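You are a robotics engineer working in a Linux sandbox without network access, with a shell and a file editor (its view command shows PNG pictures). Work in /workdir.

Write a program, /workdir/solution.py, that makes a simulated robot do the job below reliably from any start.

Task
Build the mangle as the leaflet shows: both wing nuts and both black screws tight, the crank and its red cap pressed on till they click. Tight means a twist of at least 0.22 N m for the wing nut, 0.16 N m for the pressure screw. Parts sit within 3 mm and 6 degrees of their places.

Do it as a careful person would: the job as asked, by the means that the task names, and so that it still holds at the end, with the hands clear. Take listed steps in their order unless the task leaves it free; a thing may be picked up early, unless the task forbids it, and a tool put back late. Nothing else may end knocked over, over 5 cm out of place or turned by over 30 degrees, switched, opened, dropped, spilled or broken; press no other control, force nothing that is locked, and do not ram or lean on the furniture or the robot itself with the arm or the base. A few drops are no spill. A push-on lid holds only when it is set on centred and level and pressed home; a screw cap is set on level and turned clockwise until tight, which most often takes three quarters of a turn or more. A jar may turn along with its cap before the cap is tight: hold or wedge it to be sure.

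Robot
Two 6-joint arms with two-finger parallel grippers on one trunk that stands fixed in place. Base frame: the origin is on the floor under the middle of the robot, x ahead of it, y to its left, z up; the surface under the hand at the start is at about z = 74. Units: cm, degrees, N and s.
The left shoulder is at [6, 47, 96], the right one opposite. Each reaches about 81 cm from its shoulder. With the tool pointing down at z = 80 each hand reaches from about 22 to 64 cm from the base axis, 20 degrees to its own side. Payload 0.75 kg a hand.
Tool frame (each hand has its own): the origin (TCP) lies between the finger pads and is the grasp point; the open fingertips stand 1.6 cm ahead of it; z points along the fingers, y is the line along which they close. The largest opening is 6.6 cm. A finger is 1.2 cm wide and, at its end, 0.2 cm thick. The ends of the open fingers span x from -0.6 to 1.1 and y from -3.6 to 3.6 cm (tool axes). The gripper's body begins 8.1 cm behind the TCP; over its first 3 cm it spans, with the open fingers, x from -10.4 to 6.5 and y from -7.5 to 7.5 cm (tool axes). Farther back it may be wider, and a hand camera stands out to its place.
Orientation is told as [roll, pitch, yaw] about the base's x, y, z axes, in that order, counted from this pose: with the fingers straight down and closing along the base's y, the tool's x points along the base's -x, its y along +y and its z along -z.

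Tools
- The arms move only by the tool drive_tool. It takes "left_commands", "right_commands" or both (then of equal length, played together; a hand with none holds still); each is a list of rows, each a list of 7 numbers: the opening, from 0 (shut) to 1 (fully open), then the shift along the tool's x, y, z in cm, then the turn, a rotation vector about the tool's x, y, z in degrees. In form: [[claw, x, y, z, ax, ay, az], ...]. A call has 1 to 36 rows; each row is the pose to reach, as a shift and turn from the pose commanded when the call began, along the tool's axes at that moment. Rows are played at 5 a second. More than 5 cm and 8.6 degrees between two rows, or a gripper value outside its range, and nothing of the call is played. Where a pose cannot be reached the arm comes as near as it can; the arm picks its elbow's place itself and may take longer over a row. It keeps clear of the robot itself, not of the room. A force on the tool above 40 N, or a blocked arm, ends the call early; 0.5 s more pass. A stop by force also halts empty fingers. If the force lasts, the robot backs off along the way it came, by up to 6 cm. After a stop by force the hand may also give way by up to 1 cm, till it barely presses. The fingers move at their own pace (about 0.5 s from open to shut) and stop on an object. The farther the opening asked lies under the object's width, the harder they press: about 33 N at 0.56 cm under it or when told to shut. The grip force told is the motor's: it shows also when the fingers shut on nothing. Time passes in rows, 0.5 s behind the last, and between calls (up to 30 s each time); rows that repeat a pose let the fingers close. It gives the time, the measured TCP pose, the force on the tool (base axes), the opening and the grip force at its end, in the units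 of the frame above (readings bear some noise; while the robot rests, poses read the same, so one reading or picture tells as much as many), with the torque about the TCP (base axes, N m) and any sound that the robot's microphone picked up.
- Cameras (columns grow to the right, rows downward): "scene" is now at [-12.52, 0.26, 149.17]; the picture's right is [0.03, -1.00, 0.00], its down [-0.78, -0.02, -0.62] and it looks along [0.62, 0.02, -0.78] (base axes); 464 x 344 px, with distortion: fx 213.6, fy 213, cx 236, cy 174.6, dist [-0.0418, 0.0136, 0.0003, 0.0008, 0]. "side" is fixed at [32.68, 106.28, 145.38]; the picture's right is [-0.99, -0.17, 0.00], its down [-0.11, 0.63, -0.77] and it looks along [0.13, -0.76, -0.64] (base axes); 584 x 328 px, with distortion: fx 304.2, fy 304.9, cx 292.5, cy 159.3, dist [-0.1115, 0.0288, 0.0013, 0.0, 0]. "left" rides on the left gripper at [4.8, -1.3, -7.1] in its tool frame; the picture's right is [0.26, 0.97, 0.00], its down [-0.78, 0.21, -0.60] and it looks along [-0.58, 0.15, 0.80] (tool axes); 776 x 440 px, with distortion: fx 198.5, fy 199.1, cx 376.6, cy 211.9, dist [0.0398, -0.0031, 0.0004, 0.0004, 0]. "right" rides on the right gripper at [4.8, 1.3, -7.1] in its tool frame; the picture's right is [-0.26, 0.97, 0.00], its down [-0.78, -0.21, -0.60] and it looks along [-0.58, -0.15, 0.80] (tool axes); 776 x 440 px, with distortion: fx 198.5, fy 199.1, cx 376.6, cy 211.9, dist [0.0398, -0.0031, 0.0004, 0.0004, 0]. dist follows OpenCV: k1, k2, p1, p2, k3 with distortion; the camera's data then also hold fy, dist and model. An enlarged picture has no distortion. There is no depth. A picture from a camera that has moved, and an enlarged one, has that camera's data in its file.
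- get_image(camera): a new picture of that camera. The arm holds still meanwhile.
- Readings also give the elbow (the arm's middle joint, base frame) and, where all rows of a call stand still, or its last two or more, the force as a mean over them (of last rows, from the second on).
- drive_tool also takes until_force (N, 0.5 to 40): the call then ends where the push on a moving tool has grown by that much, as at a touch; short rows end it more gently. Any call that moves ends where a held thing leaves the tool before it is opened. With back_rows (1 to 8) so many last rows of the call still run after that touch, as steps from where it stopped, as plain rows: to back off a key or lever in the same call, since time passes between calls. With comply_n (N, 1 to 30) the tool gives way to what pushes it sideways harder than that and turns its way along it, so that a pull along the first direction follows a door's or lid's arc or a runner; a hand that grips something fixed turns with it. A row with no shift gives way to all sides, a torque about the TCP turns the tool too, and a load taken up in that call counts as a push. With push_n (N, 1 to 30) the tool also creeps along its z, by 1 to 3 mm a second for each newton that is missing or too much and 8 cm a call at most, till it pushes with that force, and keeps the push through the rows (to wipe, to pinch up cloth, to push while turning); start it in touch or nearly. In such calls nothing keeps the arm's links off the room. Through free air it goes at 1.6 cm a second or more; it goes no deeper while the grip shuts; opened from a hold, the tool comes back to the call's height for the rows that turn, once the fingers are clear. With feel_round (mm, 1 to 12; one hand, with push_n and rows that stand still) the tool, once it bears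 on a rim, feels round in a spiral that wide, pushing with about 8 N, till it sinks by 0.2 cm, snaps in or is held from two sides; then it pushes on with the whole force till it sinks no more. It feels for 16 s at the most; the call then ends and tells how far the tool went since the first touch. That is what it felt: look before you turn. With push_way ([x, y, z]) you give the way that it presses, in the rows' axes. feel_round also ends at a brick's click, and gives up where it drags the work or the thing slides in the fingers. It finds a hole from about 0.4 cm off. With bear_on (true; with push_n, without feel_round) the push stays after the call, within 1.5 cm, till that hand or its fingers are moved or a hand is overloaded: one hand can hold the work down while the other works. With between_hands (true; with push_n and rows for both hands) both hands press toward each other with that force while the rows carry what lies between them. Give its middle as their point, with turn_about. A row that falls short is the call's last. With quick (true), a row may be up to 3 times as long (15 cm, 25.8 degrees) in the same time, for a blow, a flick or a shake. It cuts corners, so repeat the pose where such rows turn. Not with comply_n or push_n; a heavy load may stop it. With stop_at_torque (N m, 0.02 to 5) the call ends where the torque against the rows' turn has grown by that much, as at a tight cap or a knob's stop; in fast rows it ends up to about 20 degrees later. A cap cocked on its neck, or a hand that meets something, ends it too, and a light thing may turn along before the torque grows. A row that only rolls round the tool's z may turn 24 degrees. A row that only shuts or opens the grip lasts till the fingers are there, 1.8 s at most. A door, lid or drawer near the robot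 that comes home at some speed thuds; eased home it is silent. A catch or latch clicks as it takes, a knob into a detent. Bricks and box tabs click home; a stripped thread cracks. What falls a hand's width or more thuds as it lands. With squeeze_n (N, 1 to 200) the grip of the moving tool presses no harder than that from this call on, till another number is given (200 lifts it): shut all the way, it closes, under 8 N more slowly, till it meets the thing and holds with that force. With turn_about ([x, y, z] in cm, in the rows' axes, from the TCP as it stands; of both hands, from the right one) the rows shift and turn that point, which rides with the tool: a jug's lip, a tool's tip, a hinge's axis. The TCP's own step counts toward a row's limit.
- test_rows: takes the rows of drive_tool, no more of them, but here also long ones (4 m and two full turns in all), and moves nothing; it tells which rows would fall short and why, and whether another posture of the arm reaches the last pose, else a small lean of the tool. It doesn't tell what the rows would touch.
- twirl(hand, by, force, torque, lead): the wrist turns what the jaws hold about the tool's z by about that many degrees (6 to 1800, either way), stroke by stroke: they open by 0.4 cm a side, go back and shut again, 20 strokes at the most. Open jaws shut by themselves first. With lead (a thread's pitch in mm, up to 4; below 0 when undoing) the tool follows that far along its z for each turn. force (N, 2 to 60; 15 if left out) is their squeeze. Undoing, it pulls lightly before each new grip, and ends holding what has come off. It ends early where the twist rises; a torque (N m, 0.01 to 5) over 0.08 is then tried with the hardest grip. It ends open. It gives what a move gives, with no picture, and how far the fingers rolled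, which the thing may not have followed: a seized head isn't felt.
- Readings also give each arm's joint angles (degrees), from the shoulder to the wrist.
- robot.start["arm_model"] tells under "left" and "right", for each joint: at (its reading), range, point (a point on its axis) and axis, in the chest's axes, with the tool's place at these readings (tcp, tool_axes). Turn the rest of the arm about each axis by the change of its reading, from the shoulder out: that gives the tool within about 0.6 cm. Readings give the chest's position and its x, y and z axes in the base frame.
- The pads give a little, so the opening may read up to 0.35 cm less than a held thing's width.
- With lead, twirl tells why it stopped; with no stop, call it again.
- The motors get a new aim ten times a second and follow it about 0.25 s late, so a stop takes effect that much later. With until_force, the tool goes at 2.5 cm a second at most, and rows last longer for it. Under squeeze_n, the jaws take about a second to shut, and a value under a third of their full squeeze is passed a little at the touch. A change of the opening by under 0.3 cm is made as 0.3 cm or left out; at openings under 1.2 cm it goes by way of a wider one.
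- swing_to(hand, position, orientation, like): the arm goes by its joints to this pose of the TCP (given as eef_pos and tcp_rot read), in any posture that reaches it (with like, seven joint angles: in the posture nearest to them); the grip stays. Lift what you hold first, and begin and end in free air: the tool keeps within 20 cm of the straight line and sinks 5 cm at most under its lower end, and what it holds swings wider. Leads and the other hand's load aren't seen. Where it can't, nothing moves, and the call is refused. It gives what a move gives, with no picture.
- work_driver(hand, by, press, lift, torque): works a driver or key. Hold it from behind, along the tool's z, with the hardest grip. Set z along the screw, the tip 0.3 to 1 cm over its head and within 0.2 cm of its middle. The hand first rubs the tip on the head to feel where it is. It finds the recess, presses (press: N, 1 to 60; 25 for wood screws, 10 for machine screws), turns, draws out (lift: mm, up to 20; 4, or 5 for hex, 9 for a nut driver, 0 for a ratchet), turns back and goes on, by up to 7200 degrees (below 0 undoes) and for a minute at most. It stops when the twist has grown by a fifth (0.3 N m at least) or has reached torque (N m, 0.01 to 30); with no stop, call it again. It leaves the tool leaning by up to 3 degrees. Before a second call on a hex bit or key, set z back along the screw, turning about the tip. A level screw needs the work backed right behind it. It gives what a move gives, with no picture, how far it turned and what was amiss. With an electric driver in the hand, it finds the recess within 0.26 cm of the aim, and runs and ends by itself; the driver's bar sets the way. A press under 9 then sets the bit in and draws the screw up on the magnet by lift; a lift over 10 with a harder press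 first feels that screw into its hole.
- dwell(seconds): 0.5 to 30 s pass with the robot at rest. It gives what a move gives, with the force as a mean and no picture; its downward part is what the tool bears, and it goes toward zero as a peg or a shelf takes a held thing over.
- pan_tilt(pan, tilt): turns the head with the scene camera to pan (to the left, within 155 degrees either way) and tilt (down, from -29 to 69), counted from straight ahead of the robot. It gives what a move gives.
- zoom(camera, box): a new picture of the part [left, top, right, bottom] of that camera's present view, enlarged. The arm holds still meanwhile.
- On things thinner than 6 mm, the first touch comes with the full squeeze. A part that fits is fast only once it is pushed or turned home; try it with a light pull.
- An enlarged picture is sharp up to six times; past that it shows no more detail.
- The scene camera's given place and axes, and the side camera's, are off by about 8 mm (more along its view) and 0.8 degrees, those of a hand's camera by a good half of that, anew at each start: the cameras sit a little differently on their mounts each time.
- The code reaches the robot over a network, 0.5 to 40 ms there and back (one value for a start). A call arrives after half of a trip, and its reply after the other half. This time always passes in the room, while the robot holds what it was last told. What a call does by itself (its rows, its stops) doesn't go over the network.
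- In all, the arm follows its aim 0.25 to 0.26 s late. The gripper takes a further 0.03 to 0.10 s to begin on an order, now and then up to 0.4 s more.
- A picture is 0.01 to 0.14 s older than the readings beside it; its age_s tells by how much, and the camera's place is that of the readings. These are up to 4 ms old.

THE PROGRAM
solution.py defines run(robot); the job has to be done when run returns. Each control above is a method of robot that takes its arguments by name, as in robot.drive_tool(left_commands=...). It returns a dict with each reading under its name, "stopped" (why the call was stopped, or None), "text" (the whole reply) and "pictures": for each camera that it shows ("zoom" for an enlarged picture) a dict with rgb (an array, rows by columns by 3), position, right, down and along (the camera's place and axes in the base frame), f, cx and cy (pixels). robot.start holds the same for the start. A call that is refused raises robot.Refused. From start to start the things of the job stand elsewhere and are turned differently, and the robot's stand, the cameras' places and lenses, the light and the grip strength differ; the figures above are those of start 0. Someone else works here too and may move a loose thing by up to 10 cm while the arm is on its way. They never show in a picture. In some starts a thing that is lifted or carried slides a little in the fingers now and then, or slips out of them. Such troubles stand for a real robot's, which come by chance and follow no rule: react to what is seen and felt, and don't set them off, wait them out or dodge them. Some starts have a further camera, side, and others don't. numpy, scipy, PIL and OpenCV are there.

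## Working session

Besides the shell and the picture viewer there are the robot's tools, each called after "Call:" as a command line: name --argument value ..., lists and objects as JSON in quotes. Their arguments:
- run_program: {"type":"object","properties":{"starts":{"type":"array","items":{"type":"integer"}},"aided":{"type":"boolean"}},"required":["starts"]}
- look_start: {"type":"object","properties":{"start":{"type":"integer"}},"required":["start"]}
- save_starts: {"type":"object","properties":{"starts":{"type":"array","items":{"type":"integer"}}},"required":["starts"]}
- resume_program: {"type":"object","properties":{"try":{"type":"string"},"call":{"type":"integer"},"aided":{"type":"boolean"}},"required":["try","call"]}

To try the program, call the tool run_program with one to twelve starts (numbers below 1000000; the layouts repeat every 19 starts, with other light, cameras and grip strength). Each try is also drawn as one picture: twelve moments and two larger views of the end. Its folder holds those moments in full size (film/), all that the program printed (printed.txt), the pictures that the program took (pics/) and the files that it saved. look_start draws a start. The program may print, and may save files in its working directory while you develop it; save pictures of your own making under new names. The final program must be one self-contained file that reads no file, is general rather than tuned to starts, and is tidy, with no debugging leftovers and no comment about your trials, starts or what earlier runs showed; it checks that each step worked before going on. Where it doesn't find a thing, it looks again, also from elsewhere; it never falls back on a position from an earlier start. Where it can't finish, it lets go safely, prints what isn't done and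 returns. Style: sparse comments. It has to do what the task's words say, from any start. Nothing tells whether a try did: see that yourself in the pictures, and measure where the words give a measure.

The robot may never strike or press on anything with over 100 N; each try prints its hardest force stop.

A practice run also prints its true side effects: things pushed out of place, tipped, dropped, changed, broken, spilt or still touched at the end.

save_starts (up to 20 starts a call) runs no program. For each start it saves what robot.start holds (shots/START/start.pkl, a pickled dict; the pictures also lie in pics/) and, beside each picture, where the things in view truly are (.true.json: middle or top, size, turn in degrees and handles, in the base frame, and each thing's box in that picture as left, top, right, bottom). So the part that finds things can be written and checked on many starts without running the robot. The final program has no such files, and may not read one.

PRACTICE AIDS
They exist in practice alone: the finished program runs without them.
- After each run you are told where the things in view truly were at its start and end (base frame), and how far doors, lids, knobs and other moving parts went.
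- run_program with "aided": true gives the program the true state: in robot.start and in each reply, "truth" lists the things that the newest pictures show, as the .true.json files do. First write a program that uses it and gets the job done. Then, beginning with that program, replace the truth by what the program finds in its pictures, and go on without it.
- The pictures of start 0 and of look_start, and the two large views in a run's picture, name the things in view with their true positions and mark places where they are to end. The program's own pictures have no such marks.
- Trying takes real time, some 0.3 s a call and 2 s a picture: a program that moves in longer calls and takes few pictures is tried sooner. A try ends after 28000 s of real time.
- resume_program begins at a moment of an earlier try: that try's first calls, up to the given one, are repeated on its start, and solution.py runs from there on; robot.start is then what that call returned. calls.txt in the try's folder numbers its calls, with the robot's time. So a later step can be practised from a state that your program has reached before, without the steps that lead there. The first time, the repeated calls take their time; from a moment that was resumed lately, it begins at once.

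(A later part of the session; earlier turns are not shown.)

```bash
cd /workdir/dev; sed -n 1,290p hands.py
```

```text
from arm import *

# ---------------------------------------------------------------- finding, taking and setting down

ROUND = [(0, 0, yaw) for yaw in range(0, 360, 20)]
ACROSS_X, ACROSS_Y = [(0, 0, 90), (0, 0, -90)], [(0, 0, 0), (0, 0, 180)]

# squeeze, height of the fingertips, and the places and bearings of the grasps
HOLDS = {
    'pan': (40, 0.6, [(0, y, yaw) for yaw in (0, 180) for y in (-4.85, 4.85)]),
    'brass bearing': (20, 0.9, ACROSS_X),
    'red bearing': (20, 1.1, ACROSS_X),
    'drive roller': (40, -1.0, ACROSS_Y),
    'blue roller': (40, -1.0, ACROSS_Y),
    'spring': (15, 1.3, ROUND),
    'button': (20, 0.55, ROUND),
    'top bar': (40, 0.3, ACROSS_Y),
    'wing nut': (25, 0.3, ACROSS_Y),
    'screw': (25, KNOB_Z + 0.05, [(0, 0, yaw) for yaw in range(0, 360, 60)]),
    'block': (40, 1.4, ACROSS_Y),
    'board': (40, 0.15, [(0, 1.1, 0), (0, 1.1, 180)]),
    'crank': (40, 0.35, [(0, 0, 180)]),
    'cap': (40, 0.25, ROUND),
}
FLANGES = [(k * 0.985, 0, yaw) for k in (1, -1) for yaw in (0, 180)]
MORE_HOLDS = {
    'pan': [(x, k * 4.85, yaw) for x in (-4, 4) for k in (1, -1) for yaw in (0, 180)]
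    + [(k * 8.35, 0, yaw) for k in (1, -1) for yaw in (90, -90)],
    'brass bearing': FLANGES, 'red bearing': FLANGES, 'wing nut': [(0, 0, yaw) for yaw in (25, -25, 155, -155, 90, -90)],
    'crank': [(0, 0, 0)], 'board': [(x, 1.1, yaw) for x in (-2.5, 2.5) for yaw in (0, 180)],
}
LEANS = (0, 12, 24, 35, 45, -12, -24, -35, -45)
FITTING_LEANS = {'pan': (15,), 'drive roller': (15,), 'blue roller': (15,), 'crank': (-20, -30), 'cap': (-20, -30)}
PADS = shift(PAD_X, 0, TIP - 0.6)
IN_SLOTS = ('brass bearing', 'red bearing', 'spring', 'button')


def span(name, G):
    """How wide a thing is between the pads."""
    return {'pan': 0.3, 'top bar': 2.6, 'screw': 3.15}.get(name) or np.ptp(KINDS[name].shape.vertices @ G[:3, 1])


def grasp(x, y, tip, yaw, lean=0.0, pad=PAD_X):
    """The tool's pose, in a thing's frame, with the fingertips at a height."""
    return upright(x, y, tip + 0.6, yaw, lean) @ shift(-pad, 0, 0.6 - TIP)


def grasps(name):
    """The grasps for fitting a thing."""
    _, tip, places = HOLDS[name]
    leans = (0, 12, 24) if name in IN_SLOTS else FITTING_LEANS.get(name, (0,))
    found = [grasp(x, y, tip + 0.004 * abs(lean) * (tip < 1.5 and KINDS[name].size < 6), yaw, lean,
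                   0.0 if name in ('wing nut', 'screw') else PAD_X) for lean in leans for x, y, yaw in places]
    return [turn(roll, 0, 0) @ G for roll in (0, 12, -12, 24, -24, 34, -34) for G in found] if 'roller' in name else found


def shifting_grasps(name, T, lean):
    """The grasps on a thing, however it lies, that lean so far from the vertical."""
    _, tip, places = HOLDS[name]
    found = []
    for x, y, yaw in places + MORE_HOLDS.get(name, []):
        P = upright(x, y, tip + 0.6, yaw)
        up = (T @ P)[2]
        if abs(up[1]) < 0.45:
            P = P @ turn(0, math.degrees(math.atan2(-up[0], -up[2])) - lean, 0)
            found.append(pose(T[2, :3] * (0.004 * abs(lean) + max(TABLE + 0.85 - up[3], 0))) @ P @ shift(-PAD_X, 0, 0.6 - TIP))
    return found


def backed(T, distance):
    return T @ shift(0, 0, -distance)


class Hands:
    def __init__(self, robot):
        self.robot, self.world = robot, World()
        self.left, self.right = (Arm(robot, side, self.world) for side in ('left', 'right'))
        self.busy, self.scene_tint = None, None
        self.unrest, self.dice = 0.0, np.random.default_rng(0)

    def use(self, arm):
        """Gives one arm the room above the table."""
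        if self.busy not in (None, arm):
            self.stand_aside(self.busy)
        self.busy = arm

    def stand_aside(self, arm, far=False):
        k = 1 if arm is self.left else -1
        arm.travel(upright(15, k * 78, 108, k * 70) if far else upright(35, k * 43, 104))
        self.busy = None

    def overview(self):
        """The whole table as the scene camera sees it, with both arms out of its way."""
        for arm in sorted((self.left, self.right), key=lambda a: a is not self.busy):
            self.stand_aside(arm, far=True)
        self.robot.pan_tilt(pan=14, tilt=52)
        whole = View(self.robot.get_image(camera='scene')['pictures']['scene'])
        tiles = []
        for near, far in ((21, 50), (45, 78)):
            for y in range(-38, 90, 30):
                uv = whole.project(apply(inv(whole.told), box(near, far, y - 18, y + 18, TABLE, TABLE + 2)))
                window = np.r_[np.maximum(uv.min(0), 0), np.minimum(uv.max(0), (whole.w, whole.h))]
                if (window[2:] - window[:2]).min() > 25:
                    tiles.append(View(self.robot.zoom(camera='scene', box=[int(v) for v in window])['pictures']['zoom']))
        if self.scene_tint is None:
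            self.scene_tint = table_tint(whole, whole.told)
        view = View(stitch(whole, tiles), self.scene_tint)
        return Sight(view, self.world.head, whole.told, inv(whole.told) @ view.told)

    def survey(self):
        world, whole = self.world, self.overview()
        world.outline_table(whole)
        world.take_stock(whole, LARGE)
        if not world.all('frame'):
            raise Trouble('the frame is not to be seen')
        world.calibrate()
        world.outline_leaflet(whole)
        world.take_stock(whole, SMALL)
        world.calibrate()
        self.log('survey', whole, world.things)  #DBG
        middle = apply(world.frame.T, (0, 0, 6))
        small = np.mean([t.T[:3, 3] for t in world.things if t.kind.size < 6] or [middle], axis=0)
        for arm, aims in ((self.right, (0.6 * middle + 0.4 * small, small, 0.3 * middle + 0.7 * small)),
                          (self.left, (middle + (0, 12, 0), middle, middle))):
            best = 0.0
            for aim, roll, lean in zip(aims, (0, 70, -70), (35, 15, 45)):
                self.face(arm, aim, 30, lean, roll)
                sight = arm.look()
                fit = find_mount(sight.view, inv(arm.told_mount), arm.opening)
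                if fit.score > best:
                    best, arm.mount = fit.score, inv(fit.T)
                if arm.tint is None:
                    arm.tint = table_tint(sight.view, sight.camera)
                sight.view.balance(arm.tint)
                sight.lens, sight.screens = arm.mount, fingers(inv(arm.mount), arm.opening)
                self.register(sight, world.things)
                world.take_stock(sight, middle=aim, half=22)
                self.log(f'calibrate {arm.side} mount {fit.score:.2f} {np.round(arm.errors, 1)}', sight, world.things)  #DBG
        world.outline_table(whole)
        world.outline_leaflet(whole)

    def face(self, arm, point, distance, lean=30, roll=0, bearing=None):
        """Points the hand's camera at a place, from as near to the asked side as the arm can."""
        self.use(arm)
        if bearing is None:
            bearing = math.degrees(math.atan2(*(point - arm.chain.base)[1::-1]))
        cloud = self.world.cloud(arm=arm)
        for more, farther in ((m, f) for f in (0, 6, 12, 20) for m in (0, 10, 20, 30)):
            T = upright(*point, bearing, min(lean + more, 60)) @ turn(0, 0, roll) @ shift(-2.5, 0, 7 - distance - farther)
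            if arm.solve(T, slack=2) is not None and arm.room(T, cloud, OPEN, arm.load()).min() > 3:
                return arm.travel(T, OPEN)
        raise Trouble('no place to look from')

    def register(self, sight, things):
        """Fits the things on the table that are well in view, the largest first, and learns from them."""
        for thing in sorted((t for t in things if t.mark and t.name != 'rack'), key=lambda t: -len(t.kind.cloud)):
            X = inv(sight.camera) @ thing.T
            if X[2, 3] < 3 or sight.view.f[0] * thing.kind.size / np.linalg.norm(X[:3, 3]) < 11:
                continue
            prior = self.world.leeway(sight, X, 0.25, 1.5)
            radius = 3 * math.sqrt(np.linalg.inv(prior).diagonal()[:3].max())
            if radius > 0.5 * thing.kind.size + 0.6:
                continue
            fit = self.world.track(sight, thing, prior, radius)
            if fit.score > 0.33 and fit.count > 60:
                self.world.note(sight, thing, fit)
                if radius > 1.5:
                    self.world.calibrate()
        self.world.calibrate()

    def sight_of(self, arm, thing, margin):
        return arm.look(apply(thing.T, thing.shape.middle), 0.5 * np.linalg.norm(thing.kind.high - thing.kind.low) + margin)

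    def spot(self, arm, thing, reach=1.6, turned=None):
        """Finds a thing on the table exactly, from where the hand is. False if it is not near its place."""
        kind = thing.kind
        sight = self.sight_of(arm, thing, reach + 1)
        step = 12 if kind.size < 6 else 4
        count = round((turned or step) / step)
        yaws, rest = step * np.arange(-count, count + 1), pose(thing.T[2, 3] * EZ, thing.T[:3, :3])
        own = [t for t in self.world.things if t is thing or t.within(thing) and thing.name != 'frame']
        score, fit = self.world.find(sight, kind, apply(thing.T, thing.shape.middle), reach, own, yaws, rest)
        if score < 0.3:
            self.log(f'spot weak {score:.2f}')  #DBG
            fit = self.world.polish(sight, kind, thing.T, self.world.screens(sight, own))
        self.log(f'spot {thing.name} {score:.2f} edges {fit.score:.2f}', sight, [thing], fit)  #DBG
        expected = gap(sight.camera @ fit.T, thing.T)[0] < 0.6
        if score < 0.45 and (fit.score < (0.27 if expected else 0.4) or fit.count < 60):
            return False
        self.adopt(sight, thing, fit)
        return True

    def locate(self, arm, guesses=()):
        """Finds the frame exactly from where the hand is, at its known place or near one of some guesses."""
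        world, frame, sight = self.world, self.world.frame, arm.look()
        tries = []
        for mark in [frame.mark] + [Mark(F) for F in guesses]:
            frame.mark = mark
            X = inv(sight.camera) @ frame.T
            prior = world.leeway(sight, X, 0.5, 2.0) if guesses else 2 * world.leeway(sight, X, 0.12, 0.4)
            tries.append((world.track(sight, frame, prior, 0.8 if guesses else 0.4), mark))
        fit, frame.mark = max(tries, key=lambda t: t[0].score)
        before = arm.T  #DBG
        if fit.score > 0.37 and fit.count > 300 or fit.score > 0.52 and fit.count > 200:
            self.adopt(sight, frame, fit)
        elif guesses or fit.score < 0.22 and fit.count > 150:
            self.log(f'locate failed {fit.score:.2f} n {fit.count}', sight, [frame], fit)  #DBG
            raise Lost(frame)
        else:
            self.recall(arm)
        self.log(f'locate {fit.score:.2f} n {fit.count} fix {untwist(inv(before) @ arm.T)}', sight, [frame], fit)  #DBG
        return sight

    def recall(self, arm):
        """Takes the arm's true pose from its sighting of the frame in the most similar posture."""
        frame = self.world.frame
        known = [(q, X) for rig, q, X, _, _, mark in self.world.sightings if rig is arm and mark is frame.mark]
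        q, X = min(known, key=lambda k: np.abs(k[0] - arm.q).max(), default=(arm.q + 99, None))
        if np.abs(q - arm.q).max() < 25:
            arm.fix = frame.T @ inv(arm.forward(q) @ X)

    def inspect(self, arm, thing, guesses=()):
        """Finds how a thing sits in the frame: near its known place, or near one of some guesses. Gives the score."""
        self.locate(arm)
        known = thing.seat
        sight = self.sight_of(arm, thing, 1.0 + max([gap(known, T)[0] + 1 for T in guesses], default=0))
        tries = []
        for thing.seat in [known, *guesses]:
            A = carry(pose(R=(inv(thing.T) @ self.world.frame.T)[:3, :3]))
            play = np.array([0.15, 0.15, 0.3, 2.0, 2.0, 1.5]) * (1 if thing.seat is known else 3)
            tries.append(self.world.track(sight, thing, np.linalg.inv(A @ np.diag(play) ** 2 @ A.T), 3 * play[0]))
        fit = max(tries, key=lambda f: f.score * min(f.count / 60, 1) + 0.08 * (f is tries[0]))
        seat, thing.seat = inv(thing.host.T) @ sight.camera @ fit.T, known
        self.log(f'inspect {thing.name} {fit.score:.2f} n {fit.count} off {(seat - thing.seat)[:3, 3]} {rotvec(seat @ inv(thing.seat))} of {np.array([f.score for f in tries])}', sight, [thing], fit)  #DBG
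        if fit.score > 0.3:
            thing.seat = seat
        return fit.score

    def adopt(self, sight, thing, fit):
        """Takes a fit as a thing's place on the table, and as the arm's true pose hereabouts."""
        seen = sight.camera @ fit.T
        if not thing.kind.period:
            spin = turn(0, 0, yaw_of(inv(seen) @ thing.T))
            fit.T, seen = fit.T @ spin, seen @ spin
        d, w = gap(thing.T, levelled(seen, thing.T))
        if thing.mark is None or d > 0.35 or w * thing.kind.size > 15 or not self.world.sighted(thing.mark):
            thing.lay(levelled(seen, thing.T))
        self.world.note(sight, thing, fit)
        self.world.calibrate(1)
        sight.rig.fix = thing.T @ inv(sight.camera @ fit.T) @ sight.rig.fix

    def rate(self, arm, T, cloud, opening, load=(), hover=6.0, slack=1.0):
        """How good a pose is to go down to: None if it is out of reach or too close to other things."""
        if arm.spare(T) < slack:
            return None
        qs = [arm.solve(P, slack=slack) for P in (T, backed(T, hover))]
        if any(q is None or abs(q[4]) < 12 or abs(q[3]) > 125 for q in qs):
            return None
        room = np.min([arm.room(backed(T, d), cloud, opening, load) for d in (0, hover / 2, hover)], axis=0)
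        if room[0] < 0.5 or room[1] < 0.2:
            return None
        return (min(room[0], 2.5) + 2 * min(room[1], 1.0) + 0.5 * min(arm.spare(T), 4) - angle(T[:3, 2], -EZ) / 15
                - (abs(qs[0][5]) / 110) ** 2 + self.unrest * self.dice.normal())

    def options(self, arm, thing, candidates, place=None, first=False):
        """The grasps that can be made on a thing, the best first, each with the opening to come with."""
        cloud = self.world.cloud(self.world.parts_of(thing) if thing.name != 'block' else [thing])
        found = []
        for G in candidates:
            for extra in (1.8, 0.9):
                opening = min(span(thing.name, G) + extra, OPEN)
                value = self.rate(arm, (thing.T if place is None else place) @ G, cloud, opening)
                if value is not None:
                    found.append((value + extra, G, opening))
            if found and first:
                break
        return sorted(found, key=lambda f: -f[0])

    def take(self, arm, thing, G, opening):
        """Grips a thing and lifts it a little. False if it has to be planned anew."""
        self.use(arm)
        width, squeeze = span(thing.name, G), HOLDS[thing.name][0]
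        planned = thing.T @ G
        views = [backed(planned, h) @ shift(x, 0, 0) for h, x in ((11, 6), (8, 7), (10, 0), (8, 0)) if thing.kind.size > 5]
        cloud, wide = self.world.cloud(), max(opening, 4.6)
        arm.travel(next((P for P in views if arm.solve(P) is not None and arm.room(P, cloud, wide).min() > 1.5),
                        backed(planned, 6)), wide)
        if not (self.inspect(arm, thing) > 0.3 if thing.within(self.world.frame) else self.spot(arm, thing)):
            raise Lost
        T = thing.T @ G
```

```bash
cd /workdir/dev; sed -n 290,540p hands.py
```

```text
        T = thing.T @ G
        if gap(T, planned)[0] > 1.5 or self.rate(arm, T, self.world.cloud([thing]), opening, slack=0.4) is None:
            return False
        arm.claw = opening / OPEN
        clear = min(TIP - apply(inv(G), thing.shape.vertices)[:, 2].min(), 2.0) + 0.5
        if views:
            arm.line(backed(T, 6))
        arm.line(backed(T, clear))
        arm.settle(backed(T, clear), 0.15, tries=2)
        arm.line(backed(T, 0.3), 0.6)
        arm.settle(T, 0.08, tries=3)
        arm.claw = 0.0
        arm.relax(0.6, squeeze_n=squeeze)
        self.log(f'take {thing.name} {arm.side} miss {np.round(untwist(inv(T) @ arm.T), 2)} opening {arm.opening} settle {arm.misses}')  #DBG
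        if not width - 0.45 < arm.opening < width + 0.45 or arm.opening < 0.08:
            arm.grip(opening)
            arm.line(backed(T, 6))
            return False
        seat = inv(G)
        seat[[0, 2], 3] += (inv(arm.T) @ T)[[0, 2], 3]
        thing.source, thing.grasp = thing.T, G
        thing.attach(arm, seat)
        arm.line(self.above(arm, arm.T, 4.0))
        return True

    def above(self, arm, T, height):
        """A pose straight above another, or drawn in toward the shoulder where the reach ends."""
        inward = unit((arm.chain.base - T[:3, 3]) * (1, 1, 0))
        poses = (pose(inward * d + height * EZ) @ T for d in np.arange(0, 6, 0.5))
        return next((P for P in poses if arm.solve(P, slack=0.4, fixed=True) is not None), T)

    def free_map(self, points):
        """A function that gives the distance of places on the table from some points and from the edge."""
        low, size = np.array([10, -70]), np.array([320, 720])
        taken = np.ones(size, bool)
        cells = np.round((points[:, :2] - low) * 4).astype(int)
        taken[tuple(cells[((cells >= 0) & (cells < size)).all(1)].T)] = False
        grid = np.moveaxis(np.mgrid[:size[0], :size[1]], 0, 2).reshape(-1, 2) / 4 + low
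        free = np.minimum(ndimage.distance_transform_edt(taken) / 4, self.world.inland(grid).reshape(size) + 0.7)
        return lambda p: free[tuple(np.moveaxis(np.clip(np.round((p[..., :2] - low) * 4).astype(int), 0, size - 1), -1, 0))]

    def fitter(self, thing):
        """The arm that puts a thing in."""
        return self.right if thing.name in ('crank', 'cap') else self.left

    def free_places(self, thing, avoid=None, leftward=0.0, rest=0):
        """Poses on the table where a thing would lie clear of all others, and how handy they are for its fitter."""
        kind, cloud = thing.kind, self.world.cloud(self.world.parts_of(thing))
        free = self.free_map(cloud if avoid is None else np.vstack([cloud, avoid]))
        tall = cloud[cloud[:, 2] > TABLE + 8]
        grid = np.mgrid[22:64:1.5, -36:96:1.5].reshape(2, -1).T
        spare = 60.0 - np.linalg.norm(grid - self.fitter(thing).chain.base[:2], axis=1)
        apart = cKDTree(tall[:, :2]).query(grid)[0]
        merit = (0.6 * np.minimum(spare - 0.3 * kind.size, 3.5) + 0.4 * np.minimum(apart, 11) + leftward * np.minimum(grid[:, 1], 70)
                 - 0.02 * np.linalg.norm(grid - thing.T[:2, 3], axis=1) - 0.2 * np.maximum(spare - 32, 0))
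        poses, merits = [], []
        for yaw in range(0, 360, 30 if kind.size < 6 else 15):
            lying = turn(0, 0, yaw) @ kind.rests[rest]
            outline = apply(lying, kind.cloud)[:, :2]
            outline = outline[np.unique(np.round(outline / 0.8), axis=0, return_index=True)[1]]
            room = free(grid[:, None] + outline).min(1)
            poses.append(np.tile(lying, ((room > 1.8).sum(), 1, 1)))
            poses[-1][:, :2, 3] = grid[room > 1.8]
            merits.append((merit + 0.7 * np.minimum(room, 4))[room > 1.8])
        return np.vstack(poses), np.concatenate(merits)

    def places_to_right(self, thing):
        """Free places for a thing in every pose of rest that is no less upright than it lies; the more so, the better."""
        rests = [n for n in thing.kind.on_table if thing.kind.rests[n][2, 2] > thing.T[2, 2] - 0.1]
        places, merits = (np.concatenate(a) for a in zip(*(self.free_places(thing, rest=n) for n in rests)))
        return places, merits + 8 * places[:, 2, 2]

    def plan_shift(self, thing, places, merits, usable=None):
        """Chooses an arm, a grasp and a place for a thing: a usable one, or else one from which its fitter can go on."""
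        cloud = self.world.cloud(self.world.parts_of(thing))
        every = [(value, arm, G, opening) for arm in (self.left, self.right) for lean in LEANS
                 for value, G, opening in self.options(arm, thing, shifting_grasps(thing.name, thing.T, lean))[:5]]
        values = np.full((len(every) + 1, len(places)), -np.inf)
        for row, (value, arm, G, _) in zip(values, every):
            wrists = (places @ G @ (0, 0, -arm.chain.hand, 1))[:, :3]
            spare = arm.chain.upper + arm.chain.fore - np.linalg.norm(wrists - arm.chain.base, axis=1)
            aim = np.einsum('ij,ij->i', (places @ G)[:, :2, 0], places[:, :2, 3] - arm.chain.base[:2]) / (81 - spare)
            up = places[:, 2] @ G
            fair = (spare > 1.3) & (np.abs(up[:, 1]) < 0.15) & (up[:, 2] < -0.6)
            row[fair] = (0.6 * value + merits + 0.4 * np.minimum(spare, 4) - 0.5 * aim)[fair]
        tests = [lambda place: True] if usable is None else [usable, lambda place: self.can_shift(thing, [self.fitter(thing)], place)]
        for test in tests:
            left = values.copy()
            for _ in range(200):
                i, j = np.unravel_index(left.argmax(), left.shape)
                if np.isinf(left[i, j]):
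                    break
                _, arm, G, opening = every[i]
                alike = np.abs(places[:, :2, 3] - places[j, :2, 3]).max(1) < 2
                if thing.kind.period:
                    alike &= np.abs(places[:, :2, 0] @ places[j, :2, 0]) > 0.99
                if not test(places[j]):
                    left[:, alike] = -np.inf
                elif self.rate(arm, places[j] @ G, cloud, opening, hover=4.0) is not None:
                    return arm, G, opening, places[j]
                left[i, alike & (places[:, :2, 0] @ places[j, :2, 0] > 0.99)] = -np.inf
        raise Trouble(f'no way to move the {thing.name}')

    def can_shift(self, thing, arms=None, place=None):
        T = thing.T if place is None else place
        return any(self.options(arm, thing, shifting_grasps(thing.name, T, lean), T, True)
                   for lean in LEANS for arm in arms or (self.left, self.right))

    def landing(self, arm, thing, place, cloud, opening):
        """The tool's pose for setting a thing down; one that has turned far in the pads rights itself on the table."""
        poses = (place @ blend(inv(thing.seat), thing.grasp, share) for share in (0, 0.5, 1))
        return next((T for T in poses if self.rate(arm, T, cloud, opening, hover=4.0, slack=0.5) is not None), None)

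    def set_down(self, arm, thing, place, opening):
        """Sets a held thing on the table."""
        cloud = self.world.cloud(self.world.parts_of(thing))
        for look in (True, False):
            T = self.landing(arm, thing, place, cloud, opening)
            if T is None:
                return False
            droop = max(np.min(apply(place, thing.shape.vertices)[:, 2]) - np.min(apply(T @ thing.seat, thing.shape.vertices)[:, 2]), 0)
            if look:
                arm.travel(self.above(arm, T, 3.5 + droop))
                self.holds(arm, thing)
        arm.line(raised(T, 0.7 + droop))
        arm.line(raised(T, -0.1), 0.3)
        arm.settle(raised(T, -0.1), 0.2, tries=1)
        seen = arm.T @ inv(T) @ place
        arm.grip(opening)
        thing.lay(levelled(seen, place))
        arm.line(backed(arm.T, 4.0))
        return True

    def put_back(self, arm, thing):
        """Sets a held thing down to take it anew: a roller where it lay, a screw on its side, others at a free place."""
        cloud = self.world.cloud(self.world.parts_of(thing))
        opening = min(span(thing.name, thing.grasp) + 0.9, OPEN)
        places = [thing.source] if 'roller' in thing.name and thing.source[2, 3] < TABLE + 3 else []
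        for rest in thing.kind.on_table:
            found, merits = self.free_places(thing, rest=rest)
            places += list(found[np.argsort(-merits)[:600]])
        tries = (place for place in places if self.landing(arm, thing, place, cloud, opening) is not None)
        if not any(self.set_down(arm, thing, place, opening) for place in islice(tries, 3)):
            raise Trouble(f'no place to set down the {thing.name}')

    def holds(self, arm, thing, sight=None):
        """Checks that a thing is still in the hand, and finds how it sits there."""
        if arm.opening < max(span(thing.name, inv(thing.seat)) - 0.6, 0.08):
            raise Lost
        sight, seat = sight or self.sight_of(arm, thing, 1.0), thing.seat
        A, along = carry(inv(seat)), 0.005 if thing.kind.size > 5 else 0.04
        loose, tight = (np.linalg.inv(A @ np.diag(s) ** 2 @ A.T) for s in ([0.25, 0.04, 0.2, 1.0, 4.0, 1.0],
                                                                         [along, 0.03, 0.04, 0.4, 0.6, 0.4]))
        fit, slid = self.world.track(sight, thing, tight, 0.1), [self.world.track(sight, thing, loose, 0.35)]
        for tilt in (-45, -30, -15, 15, 30, 45) if max(fit.score, slid[0].score) < 0.33 else ():
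            thing.seat = PADS @ turn(0, tilt, 0) @ inv(PADS) @ seat
            slid.append(self.world.track(sight, thing, loose, 0.5))
        slid, thing.seat = max(slid, key=lambda f: f.score * (f.count > 0.5 * fit.count)), seat
        self.log(f'holds {thing.name} {fit.score:.2f} {untwist(sight.lens @ fit.T @ inv(thing.seat))} {slid.score:.2f} {untwist(sight.lens @ slid.T @ inv(thing.seat))}', sight, [thing], slid if slid.score > fit.score + 0.06 else fit)  #DBG
        if slid.score > fit.score + (0.06 if thing.kind.size > 5 else 0.025):
            fit = slid
        if fit.score > 0.25:
            thing.seat = sight.lens @ fit.T

    def back_off(self):
        """Draws the working hand back after a stop."""
        arm = self.busy or self.left
        self.log('back off')  #DBG
        with suppress(Bump, Lost, Trouble):
            if not arm.load() and arm.opening < 4:
                arm.grip(arm.opening + 1.0)
            straight = not arm.load() and arm.solve(backed(arm.T, 3), slack=0.4) is not None
            arm.line(backed(arm.T, 3) if straight else self.above(arm, arm.T, 3))

    def persist(self, thing, action, what):
        """Repeats an action till it works, with ever more varied plans, and looks for the thing whenever it is lost."""
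        for attempt in range(8):
            self.unrest = 0.4 * max(attempt - 1, 0)
            try:
                if action():
                    self.unrest = 0.0
                    return
            except (Bump, Barred) as error:
                self.log(f'note {error!r}')  #DBG
                self.back_off()
            except Lost as lost:
                self.regain(lost.args[0] if lost.args else thing)
        raise Trouble(f'could not {what} the {thing.name}')

    def shift_thing(self, thing, places, usable=None):
        """Moves a thing to another place on the table."""
        def action():
            if isinstance(thing.host, Arm):
                self.put_back(thing.host, thing)
            arm, G, opening, place = self.plan_shift(thing, *places(), usable)
            self.log(f'shift {thing.name} by {arm.side} to {np.round(place[:2, 3])} {yaw_of(place):.0f} lean {angle(G[:3, 2], -EZ):.0f}')  #DBG
            return self.take(arm, thing, G, opening) and self.set_down(arm, thing, place, opening)
        self.persist(thing, action, 'move')

    def bring(self, thing, wanted):
        """Shifts a thing till its fitter can take it with one of the wanted grasps; gives those it can."""
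        for _ in range(6):
            found = self.options(self.fitter(thing), thing, wanted)
            if found:
                return found
            self.shift_thing(thing, lambda: self.places_to_right(thing),
                             lambda place: self.options(self.fitter(thing), thing, wanted, place, True))
        raise Trouble(f'the {thing.name} could not be brought within reach')

    def recover(self, thing):
        """Looks for a thing that has left the hand or its place: nearby, then all over the table."""
        world, arm = self.world, self.busy or self.left
        where = arm.trail if thing.carried_by(arm) else thing.T
        thing.lay(flat(*where[:2, 3], thing.kind.rests[0][2, 3], yaw_of(thing.T)))
        last = thing.T[:3, 3]
        self.log(f'recover {thing.name} near {last}')  #DBG
        if arm.opening < OPEN - 0.5:
            arm.grip(min(arm.opening + 1.0, OPEN))
        for look, roll in enumerate((0, 90, 0, -90, 45)):
            if look == 2 and world.search(self.overview(), thing, np.array([48.0, 22.0]), (26, 72)) < 0.3:
                continue
            place = thing.T[:3, 3] if look == 2 else last
            arm = min((self.left, self.right), key=lambda a: np.linalg.norm(place - a.chain.base) - 15 * (a is arm))
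            self.face(arm, place, 16 + thing.kind.size + 2 * look, 15, roll)
            score = world.search(arm.look(place, 12 + thing.kind.size), thing, place, 14)
            self.log(f'search {thing.name} {score:.2f} {thing.T[:3, 3]} {thing.T[2, :3]}')  #DBG
            if score > 0.3:
                sight = self.sight_of(arm, thing, 2.5)
                score = world.search(sight, thing, apply(thing.T, thing.shape.middle), 1.5)
                self.log(f'search {thing.name} {score:.2f} {thing.T[:3, 3]} {thing.T[2, :3]}', sight, [thing])  #DBG
                if score > 0.37:
                    if thing.name != 'frame' and world.touches(thing, thing.T):
                        world.find_perch(sight, thing)
                        self.log(f'search perch {thing.T[:3, 3]} {thing.T[2, :3]}', sight, [thing])  #DBG
                    return True
        return False

    def regain(self, thing):
        arm, frame = self.busy or self.left, self.world.frame
        if thing.host is arm and thing.source[2, 3] > TABLE + 8 and gap(arm.trail @ thing.seat, thing.source)[0] < 5:
            thing.attach(frame, inv(frame.T) @ thing.source)
        if isinstance(thing.host, Thing) and thing.within(frame):
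            self.back_off()
            if self.inspect(arm, thing) > 0.3:
                return
        if not self.recover(thing):
            raise Trouble(f'lost the {thing.name}')
```

```bash
cd /workdir/dev; cat shapes.py; cat harness.py | head -120
```

```text
from vis import *

# ---------------------------------------------------------------- the hand and the parts (cm)

TABLE = 74.0
TIP = 1.6
PAD_X = 0.3


def finger_shapes():
    wedge = np.array([(0.874, 0, TIP), (-0.146, 0, TIP), (1.746, 0.427, -3), (-1.744, 0.427, -3),
                      (0.874, 0.065, TIP), (-0.146, 0.065, TIP), (1.773, 2.129, -3), (-1.744, 2.129, -3)])
    root = np.array([(x, y, z) for x, z in ((1.75, -3), (-1.75, -3), (1.9, -4), (1.9, -9), (-1.9, -9), (-2.3, -5.3))
                     for y in (0.5, 2.13 if z == -3 else 2.6)])
    hump = np.array([(1.92 + 0.9 * math.cos(a), y, -5.15 + 0.9 * math.sin(a)) for a in np.arange(10) * np.pi / 5
                     for y in (0.6, 2.6)])
    return [[s * (1, k, 1) for s in (wedge, root, hump)] for k in (1, -1)]


FINGERS = [Shape([], plain=s) for s in finger_shapes()]


BODY = Shape([], plain=[
    np.vstack([box(-1.9, 1.9, -7.7, 7.7, -10.1, -7.7), box(-2.5, 2.2, -7.7, 7.7, -10.1, -9.5), box(-3.4, 3, -2, 2, -10.1, -9.5)]),
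    box(-3.5, 2.6, -2.6, 2.6, -14, -9.5), box(-3.5, 3.5, -3.5, 3.5, -23, -14),
    slab(-2.2, 2.2, [(-10.4, -9.6), (-11.45, -12.1), (-8.1, -13.8), (-3.3, -13.8), (-3.3, -10.2)])[:, [1, 0, 2]],
    slab(-2.1, 2.1, [(1.9, -8.4), (5.7, -7.3), (6.65, -8.5), (5.15, -9.7), (1.9, -9.4)])[:, [1, 0, 2]]])


def fingers(T, opening):
    return [(f, T @ shift(0, k * opening / 2, 0)) for f, k in zip(FINGERS, (1, -1))]


def find_mount(view, told, opening):
    """The tool's true pose in the hand camera's frame, from the outline of the fingertips."""
    solids = [s[0] + (0, k * opening / 2, 0) for s, k in zip(finger_shapes(), (1, -1))]
    tips = Shape(solids, step=0.12, only=lambda p: p[:, 2] > -2.6)
    prior = spread(0.4, 0.4, 0.5, 0.3, 0.3, 0.3)
    fits = [refine(view, tips, T, prior, reaches=(20, 10, 5, 3), anchor=told)
            for _, T in slide(view, tips, told, 0.11 * view.f[0], keep=3)]
    return max(fits, key=lambda f: f.score)


WALL_X, STUD_Y, POST_TOP, STUD_TOP = 10.5, 3.1, 16.6, 19.6
FLOOR, SLOT_FOOT, BRACKET_TOP, BRACKET_PIN_Y, BAR = 1.6, 4.6, 7.2, 6.8, 1.15


def frame_shape(topped=False):
    half = [slab(9.8, 11.2, [(0.82, SLOT_FOOT), (4.6, SLOT_FOOT), (4.6, 12.6), (1.5, 12.6), (0.82, 11.83)]),
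            box(9.8, 11.2, 1.5, 4.6, 12.6, POST_TOP - 0.1),
            slab(9.8, 11.2, [(4.6, SLOT_FOOT), (8.6, 6.63), (8.6, BRACKET_TOP), (4.6, BRACKET_TOP)]),
            lathe([(BRACKET_TOP, 0.3), (8.6, 0.3), (8.75, 0.16)], WALL_X, BRACKET_PIN_Y, 12)]
    wall = mirrored(half, 1) + [slab(9.8, 11.2, [(-6.35, FLOOR), (6.35, FLOOR), (4.6, SLOT_FOOT), (-4.6, SLOT_FOOT)]),
                                box(8.62, 8.92, -5.16, 5.16, FLOOR, 2.15)]
    solids = mirrored(wall, 0) + mirrored([box(-8.92, 8.92, 5.16, 5.46, FLOOR, 2.15)], 1)
    solids.append(np.vstack([box(-12.17, 12.17, -7.41, 7.41, 0.48, 1.48), box(-12.05, 12.05, -7.3, 7.3, 0.36, FLOOR)]))
    for k in (1, -1):
        solids.append(lathe([(POST_TOP - 0.1, 0.38), (19.48, 0.38), (19.63, 0.24)], k * WALL_X, k * STUD_Y, 12))
        solids.append(lathe([(POST_TOP - 0.1, 0.37), (17.5, 0.37), (17.65, 0.23)], k * WALL_X, -k * STUD_Y, 12))
    more, holes = ([s + (0, 0, POST_TOP) for s in part] if topped else [] for part in bar_parts())
    return Shape(solids + more, holes, step=0.25, only=lambda p: p[:, 2] > 0.9,
                 colours=['green'] * (len(solids) - 4) + ['steel'] * 4 + ['green'] * len(more))


def cheeks():
    """A bearing: two notched flanges and the web between them."""
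    r, zc = 0.66, 1.82
    arc = [(r * math.cos(a), zc - r * math.sin(a)) for a in np.radians([0, 30, 60, 90])]
    half = [slab(0.79, 1.18, [(0.98, 2.2), (1.9, 2.2), (1.9, 0), (r, 0), (r, 1.86)])]
    half += [slab(0.79, 1.18, [a, b, (b[0], 0), (a[0], 0)]) for a, b in zip(arc, arc[1:])]
    return mirrored(mirrored(half, 1), 0) + [box(-0.79, 0.79, -0.745, 0.745, 0.01, 1.08)]


def lying(profile, n=24):
    return lathe(profile, n=n)[:, [2, 0, 1]]


def roller_shape(colour, end):
    body = lying([(-8.5, 1.9), (-8.4, 2.0), (8.4, 2.0), (8.5, 1.9)])
    steel = [lying([(-12.4, 0.48), (-12.28, 0.6), (end - 0.12, 0.6), (end, 0.48)], 16)]
    if end > 13:
        steel += [lying([(a, r), (b, r)], 16) for a, b, r in ((-9.0, -8.5, 1.0), (8.5, 9.0, 1.0), (11.85, 12.45, 0.9))]
    return Shape([body] + steel, step=0.15, colours=[colour] + ['steel'] * len(steel))


def pan_shape():
    def rim(x, y, r, z):
        return np.array([(sx * (x - r) + r * math.cos(a), sy * (y - r) + r * math.sin(a), z)
                         for k, (sx, sy) in enumerate(((1, 1), (-1, 1), (-1, -1), (1, -1)))
                         for a in (k + np.arange(4) / 3) * np.pi / 2])
    return Shape([np.vstack([rim(8.45, 4.95, 0.45, 0), rim(8.48, 4.98, 0.45, 1.98)])], [rim(8.23, 4.73, 0.25, 1.981)],
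                 step=0.2, colours='white')


def bar_parts():
    rib = np.array([(k * x, y, z) for k in (1, -1) for y in (0.5, -0.5)
                    for x, z in ((7.8, BAR), (7.8, 1.6), (5.5, 2.22), (2.5, 2.5), (0.1, 2.58))])
    holes = [ring(k * WALL_X, j * STUD_Y, BAR + 0.001, 0.44, 12) for k in (1, -1) for j in (-1, 0, 1)]
    return mirrored([box(9.2, 11.8, -4.6, 4.6, 0, BAR)], 0) + [box(-9.2, 9.2, -1.3, 1.3, 0, BAR), rib], holes


def board_shape():
    tongue = slab(-8.52, 8.52, [(1.97, 0), (3.98, 0), (3.98, 0.58), (2.9, 0.97), (1.97, 0.97)])
    return Shape([box(-11.8, 11.8, -1.79, 1.98, 0, 0.97), tongue],
                 [ring(k * WALL_X, 0, 0.971, 0.37, 12) for k in (1, -1)], step=0.15, colours='wood')


def nut_shape():
    wing = np.array([(x, y, z) for y in (-0.17, 0.17)
                     for x, z in ((0.7, 0.23), (1.61, 0.79), (1.7, 1.95), (1.22, 1.95), (0.61, 1.17))])
    return Shape([lathe([(0, 0.81), (1.17, 0.81)])] + mirrored([wing], 0), [ring(0, 0, 1.171, 0.44)],
                 step=0.08, colours='steel')


KNOB_Z, KNOB_TOP = 4.9, 6.02


def screw_shape():
    lobe = np.array([(k * (x - d), j * y, z) for z, d in ((KNOB_Z, 0), (KNOB_TOP - 0.12, 0), (KNOB_TOP, 0.12))
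                     for x, y in ((1.58, 0.12), (1.45, 0.36), (1.12, 0.65)) for k in (1, -1) for j in (1, -1)])
    return Shape([apply(turn(0, 0, 60 * k), lobe) for k in range(3)] + [lathe([(0, 0.26), (0.12, 0.38), (KNOB_Z, 0.38)], n=12)],
                 step=0.1, colours=['black'] * 3 + ['steel'])


HUB = 1.6


def crank_shape():
    grip = lathe([(0.95, 0.68), (3.0, 1.03), (6.25, 1.03), (6.8, 0.6)], 4.76, 0, 24)
    return Shape([lathe([(0, 1.2), (HUB, 1.2)], n=24), box(0, 5.3, -0.78, 0.78, 0, 0.95), grip],
                 [ring(0, 0, HUB + 0.001, 0.64)], step=0.1, colours=['green', 'green', 'wood'])


def resting_poses(shape, centre, period):
    """The ways in which a thing comes to rest on the table, other than upright."""
    planes, found = ConvexHull(shape.vertices).equations, []
    heights = -planes @ np.r_[centre, 1]
    for plane, height in sorted(zip(planes, heights), key=lambda p: p[1]):
        n = plane[:3]
        azimuth = wrap(math.degrees(math.atan2(n[1], n[0])) - 10, period) + 10 if period and abs(n[2]) < 0.999 else 0
        R = rot((0, angle(n, -EZ), 0)) @ rot((0, 0, -azimuth))
        stable = (planes @ np.r_[centre + height * n, 1]).max() < 1e-6 and height < heights.min() + 1.2
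        alike = np.ptp(np.sort(shape.vertices @ R[2]) - np.sort(shape.vertices[:, 2])) < 0.03
        if stable and not alike and all(angle(R[2], T[2, :3]) > 17 for T in [np.eye(4)] + found):
            found.append(pose((0, 0, TABLE - plane[3]), R))
    return found


class Kind:
    """A sort of thing: its shape, the colour to look for, the turn after which it repeats, its heights at rest."""

    def __init__(self, shape, colour, period, count=1, heights=(0.0,), tumbles=True):
        self.shape, self.colour, self.period, self.count = shape, colour, period, count
        self.low, self.high = shape.vertices.min(0), shape.vertices.max(0)
        self.size = np.linalg.norm((self.high - self.low)[:2]) / 2
        self.boxes = [(s.min(0), s.max(0)) for s in (shape.solids if self.size > 5 else [shape.vertices])]
        grid = np.stack(np.meshgrid(*[np.linspace(a + 0.05, b - 0.05, math.ceil((b - a) / 1.1) + 1)
                                      for a, b in zip(self.low, self.high)]), -1).reshape(-1, 3)
        points = np.vstack([shape.vertices, shape.points, grid[shape.contains(grid)]])
        self.cloud = points[np.unique(np.round(points / 0.6), axis=0, return_index=True)[1]]
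        self.rests = [shift(0, 0, TABLE + height) for height in heights]
        if tumbles:
            hulls = [ConvexHull(solid) for solid in shape.solids]
            centre = np.average([h.points[h.vertices].mean(0) for h in hulls], 0, [h.volume for h in hulls])
            self.rests += resting_poses(shape, centre, period)
        self.on_table = [n for n, T in enumerate(self.rests) if apply(T, shape.vertices)[:, 2].min() < TABLE + 0.1]


SCREW_X, SCREW_REST = 3.05, 0.6
KINDS = {
    'frame': Kind(frame_shape(), 'green', 180, tumbles=False),
    'top bar': Kind(Shape(*bar_parts(), step=0.15, colours='green'), 'green', 180, tumbles=False),
    'blue roller': Kind(roller_shape('blue', 12.4), 'blue', 180, 1, (2.8, 2.0), False),
    'drive roller': Kind(roller_shape('cream', 15.3), 'cream', 360, 1, (2.8, 2.0), False),
    'rack': Kind(Shape(mirrored([box(4.6, 6.4, -6.3, 6.3, 0, 1.8)], 0) + [box(-4.6, 4.6, -0.6, 0.6, 0, 0.7)],
                       colours='wood'), 'wood', 180, tumbles=False),
    'board': Kind(board_shape(), 'wood', 360, 2, tumbles=False),
    'pan': Kind(pan_shape(), 'white', 180, tumbles=False),
    'block': Kind(Shape([box(-5, 5, -2, 2, 0, 3)], step=0.15, colours='wood'), 'wood', 180, tumbles=False),
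    'screw': Kind(screw_shape(), 'black', 60, 2, (SCREW_REST,)),
    'crank': Kind(crank_shape(), 'green', 360),
    'red bearing': Kind(Shape([s * (1, 1, -1) + (0, 0, 2.2) for s in cheeks()]
                              + [lathe([(2.19, 0.6), (3.2, 0.6), (3.4, 0.4)])], step=0.1, colours='red'), 'red', 180, 2),
    'cap': Kind(Shape([lathe([(0, 1.07), (1.25, 1.07), (1.36, 0.9), (1.45, 0.5)], n=24)], [ring(0, 0, -0.001, 0.62)],
                      step=0.08, colours='red', creases=False), 'red', 0),
    'brass bearing': Kind(Shape(cheeks(), step=0.1, colours='brass'), 'brass', 180, 2),
    'button': Kind(Shape([lathe([(0.72, 1.1), (1.4, 1.1), (1.5, 1.0)], n=24), lathe([(0, 0.42), (0.2, 0.62), (0.72, 0.62)])],
                         [ring(0, 0, 1.501, 1.03)], step=0.08, colours='brass', creases=False), 'brass', 0, 2),
    'spring': Kind(Shape([lathe([(0, 0.85), (0.12, 0.97), (2.7, 0.97), (2.82, 0.85)], n=24)], step=0.08, colours='steel',
                         creases=False), 'steel', 0, 2),
    'wing nut': Kind(nut_shape(), 'steel', 180, 2),
}
TOPPED_FRAME = frame_shape(True)
# development harness: counts calls, saves states for resume_program, saves debug pictures
import pickle,sys,json,os,traceback
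from pfit import draw
from geo import *
np.set_printoptions(precision=2,suppress=True,linewidth=200)
class Proxy:
    def __init__(s,r,n=0): s._r=r; s.n=n; s.start=r.start; s.Refused=r.Refused; s.t=r.start['time']
    def __getattr__(s,k):
        if k.startswith('_'): raise AttributeError(k)
        f=getattr(s._r,k)
        def call(**kw):
            fell=False
            key=f'{DOOM[0]}_commands'
            if key in kw:
                rows=kw[key]
                if rows[-1][0]>0: DOOM[0]=None
                elif len(rows)>DOOM[1]:
                    rows=[list(x) for x in rows[:DOOM[1]+3]]
                    for x in rows[DOOM[1]:]: x[0]=min(DOOM[2],1.0)
                    kw[key]=rows; fell=True; DOOM[0]=None
                else: DOOM[1]-=len(rows)+2
                DOOM[1]=max(DOOM[1],0)
            s.n+=1; r=f(**kw); s.t=r.get('time',s.t)
            if fell: r=dict(r); r['stopped']='INJECTED: the held thing left the tool'
            if r.get('stopped') and 'torque' not in r['stopped'] or 'heard' in r: LOG.write(f"  [{s.n}] {k} stopped={r.get('stopped')} heard={r.get('heard')}\n"); LOG.flush()
            with open('texts.txt','a') as o: o.write(f"#{s.n} {k} { {a:b for a,b in kw.items() if 'commands' not in a} } keys={[a for a in r if not a.startswith(('left_','right_'))]}\n{r.get('text')}\n")
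            return r
        return call
    def __getstate__(s): return {'n':s.n}
    def __setstate__(s,d): s.__dict__.update(d)
LOG=None; K=[0]; DOOM=[None,0,0]
def drops(robot,p,names=None):
    import world
    rng=np.random.default_rng(int(abs(robot.start['left_eef_pos'][0])*1000)+int(time.time())); old=world.Thing.attach; seen=set()
    def attach(t,host,seat):
        old(t,host,seat)
        if hasattr(host,'side') and id(t) not in seen and (names is None or t.name in names) and rng.random()<p:
            seen.add(id(t)); DOOM[:]=[host.side,int(rng.integers(1,20)),(host.opening+1.5)/6.6]
    world.Thing.attach=attach
def log(self,text,sight=None,things=(),fit=None):
    tag=''
    if sight is not None:
        K[0]+=1; tag=f' <{K[0]}>'; back=inv(sight.camera); items=[]
        for t in things:
            X=fit.T if fit is not None and t is things[0] else back@t.T
            items.append((t.shape,X,self.world.screens(sight,[t,*t.merged])))
        cv2.imwrite(f'dbg/{K[0]}.jpg',draw(sight.view,items,False)[:,:,::-1],[1,92])
        cv2.imwrite(f'dbg/{K[0]}r.png',sight.view.rgb[:,:,::-1])
        v=sight.view
        P(open(f'dbg/{K[0]}.pkl','wb')).dump(dict(text=text,view={k:getattr(v,k,None) for k in ('f','c','dist','told','tint','level')},camera=sight.camera,lens=sight.lens,items=items,names=[t.name for t in things],priors=[back@t.T for t in things]))
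    LOG.write(f'[{self.robot.n} {self.robot.t:.0f}s] {text}{tag}\n'); LOG.flush()
class P(pickle.Pickler):
    def persistent_id(s,o):
        if type(o).__name__ not in ('Kind','Shape'): return None
        from shapes import KINDS
        for k,v in KINDS.items():
            if o is v: return ('kind',k)
            if o is v.shape: return ('shape',k)
        import shapes
        for i,v in enumerate(shapes.FINGERS+[shapes.TOPPED_FRAME]):
            if o is v: return ('other',i)
class U(pickle.Unpickler):
    def persistent_load(s,p):
        from shapes import KINDS
        import shapes
        if p[0]=='other': return (shapes.FINGERS+[shapes.TOPPED_FRAME])[p[1]]
        return KINDS[p[1]] if p[0]=='kind' else KINDS[p[1]].shape
def save(job,name):
    for a in (job.left,job.right):
        a.reply={k:v for k,v in a.reply.items() if k!='pictures'}
        for k in ('smooth','chroma','light','rgb'): a.lens.__dict__.pop(k,None)
    P(open(f'state_{name}.pkl','wb')).dump(job); log(job,f'=== saved {name} at call {job.robot.n}')
def load(f): return U(open(f,'rb')).load()
def begin(robot,cls,state=None):
    global LOG
    LOG=open('log.txt','w'); os.makedirs('dbg',exist_ok=True); cls.log=log; cls.save=save
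    if state:
        job=load(state)
        for t in job.world.things:
            t.__dict__.setdefault('merged',[]); t.__dict__.setdefault('grasp',None); t.__dict__.setdefault('source',None)
            if t.name=='screw' and t.host is not None and getattr(t.host,'name','')=='block': t.seat[2,3]=0.6
        job.__dict__.setdefault('unrest',0.0); job.__dict__.setdefault('dice',np.random.default_rng(0))
        job.robot.__init__(robot,job.robot.n)
        for a in (job.left,job.right): a.__dict__.setdefault('clicks',0); a.__dict__.setdefault('burden',0); a.__dict__.setdefault('trail',a.command); a.read(robot.start)
        return job
    return cls(Proxy(robot))

def failed():
    tb=traceback.format_exc(); LOG.write(tb); LOG.flush(); print(tb[-120:])
def guard(f):
    def run(robot):
        t0=time.time()
        try: f(robot)
        except Exception:
            tb=traceback.format_exc(); LOG.write(tb); LOG.flush(); print(tb[-120:])
        print('real',round(time.time()-t0))
    return run

def report(items):
    F=[x for x in items if 'frame' in x['name']]
    if not F: return ''
    F=F[0]; R=rot((0,0,F['yaw'])); out=[]
    for x in items:
        p=R.T@(np.array(x['centre'])-F['centre'])
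        if np.abs(p[:2]).max()<16 and x is not F: out.append(f"{x['name'][:14]} {p[0]:.2f} {p[1]:.2f} {x['centre'][2]-74:.2f} t{x['tilt']}")
    return f"frame {F['centre']} {F['yaw']} | "+' | '.join(out)
```

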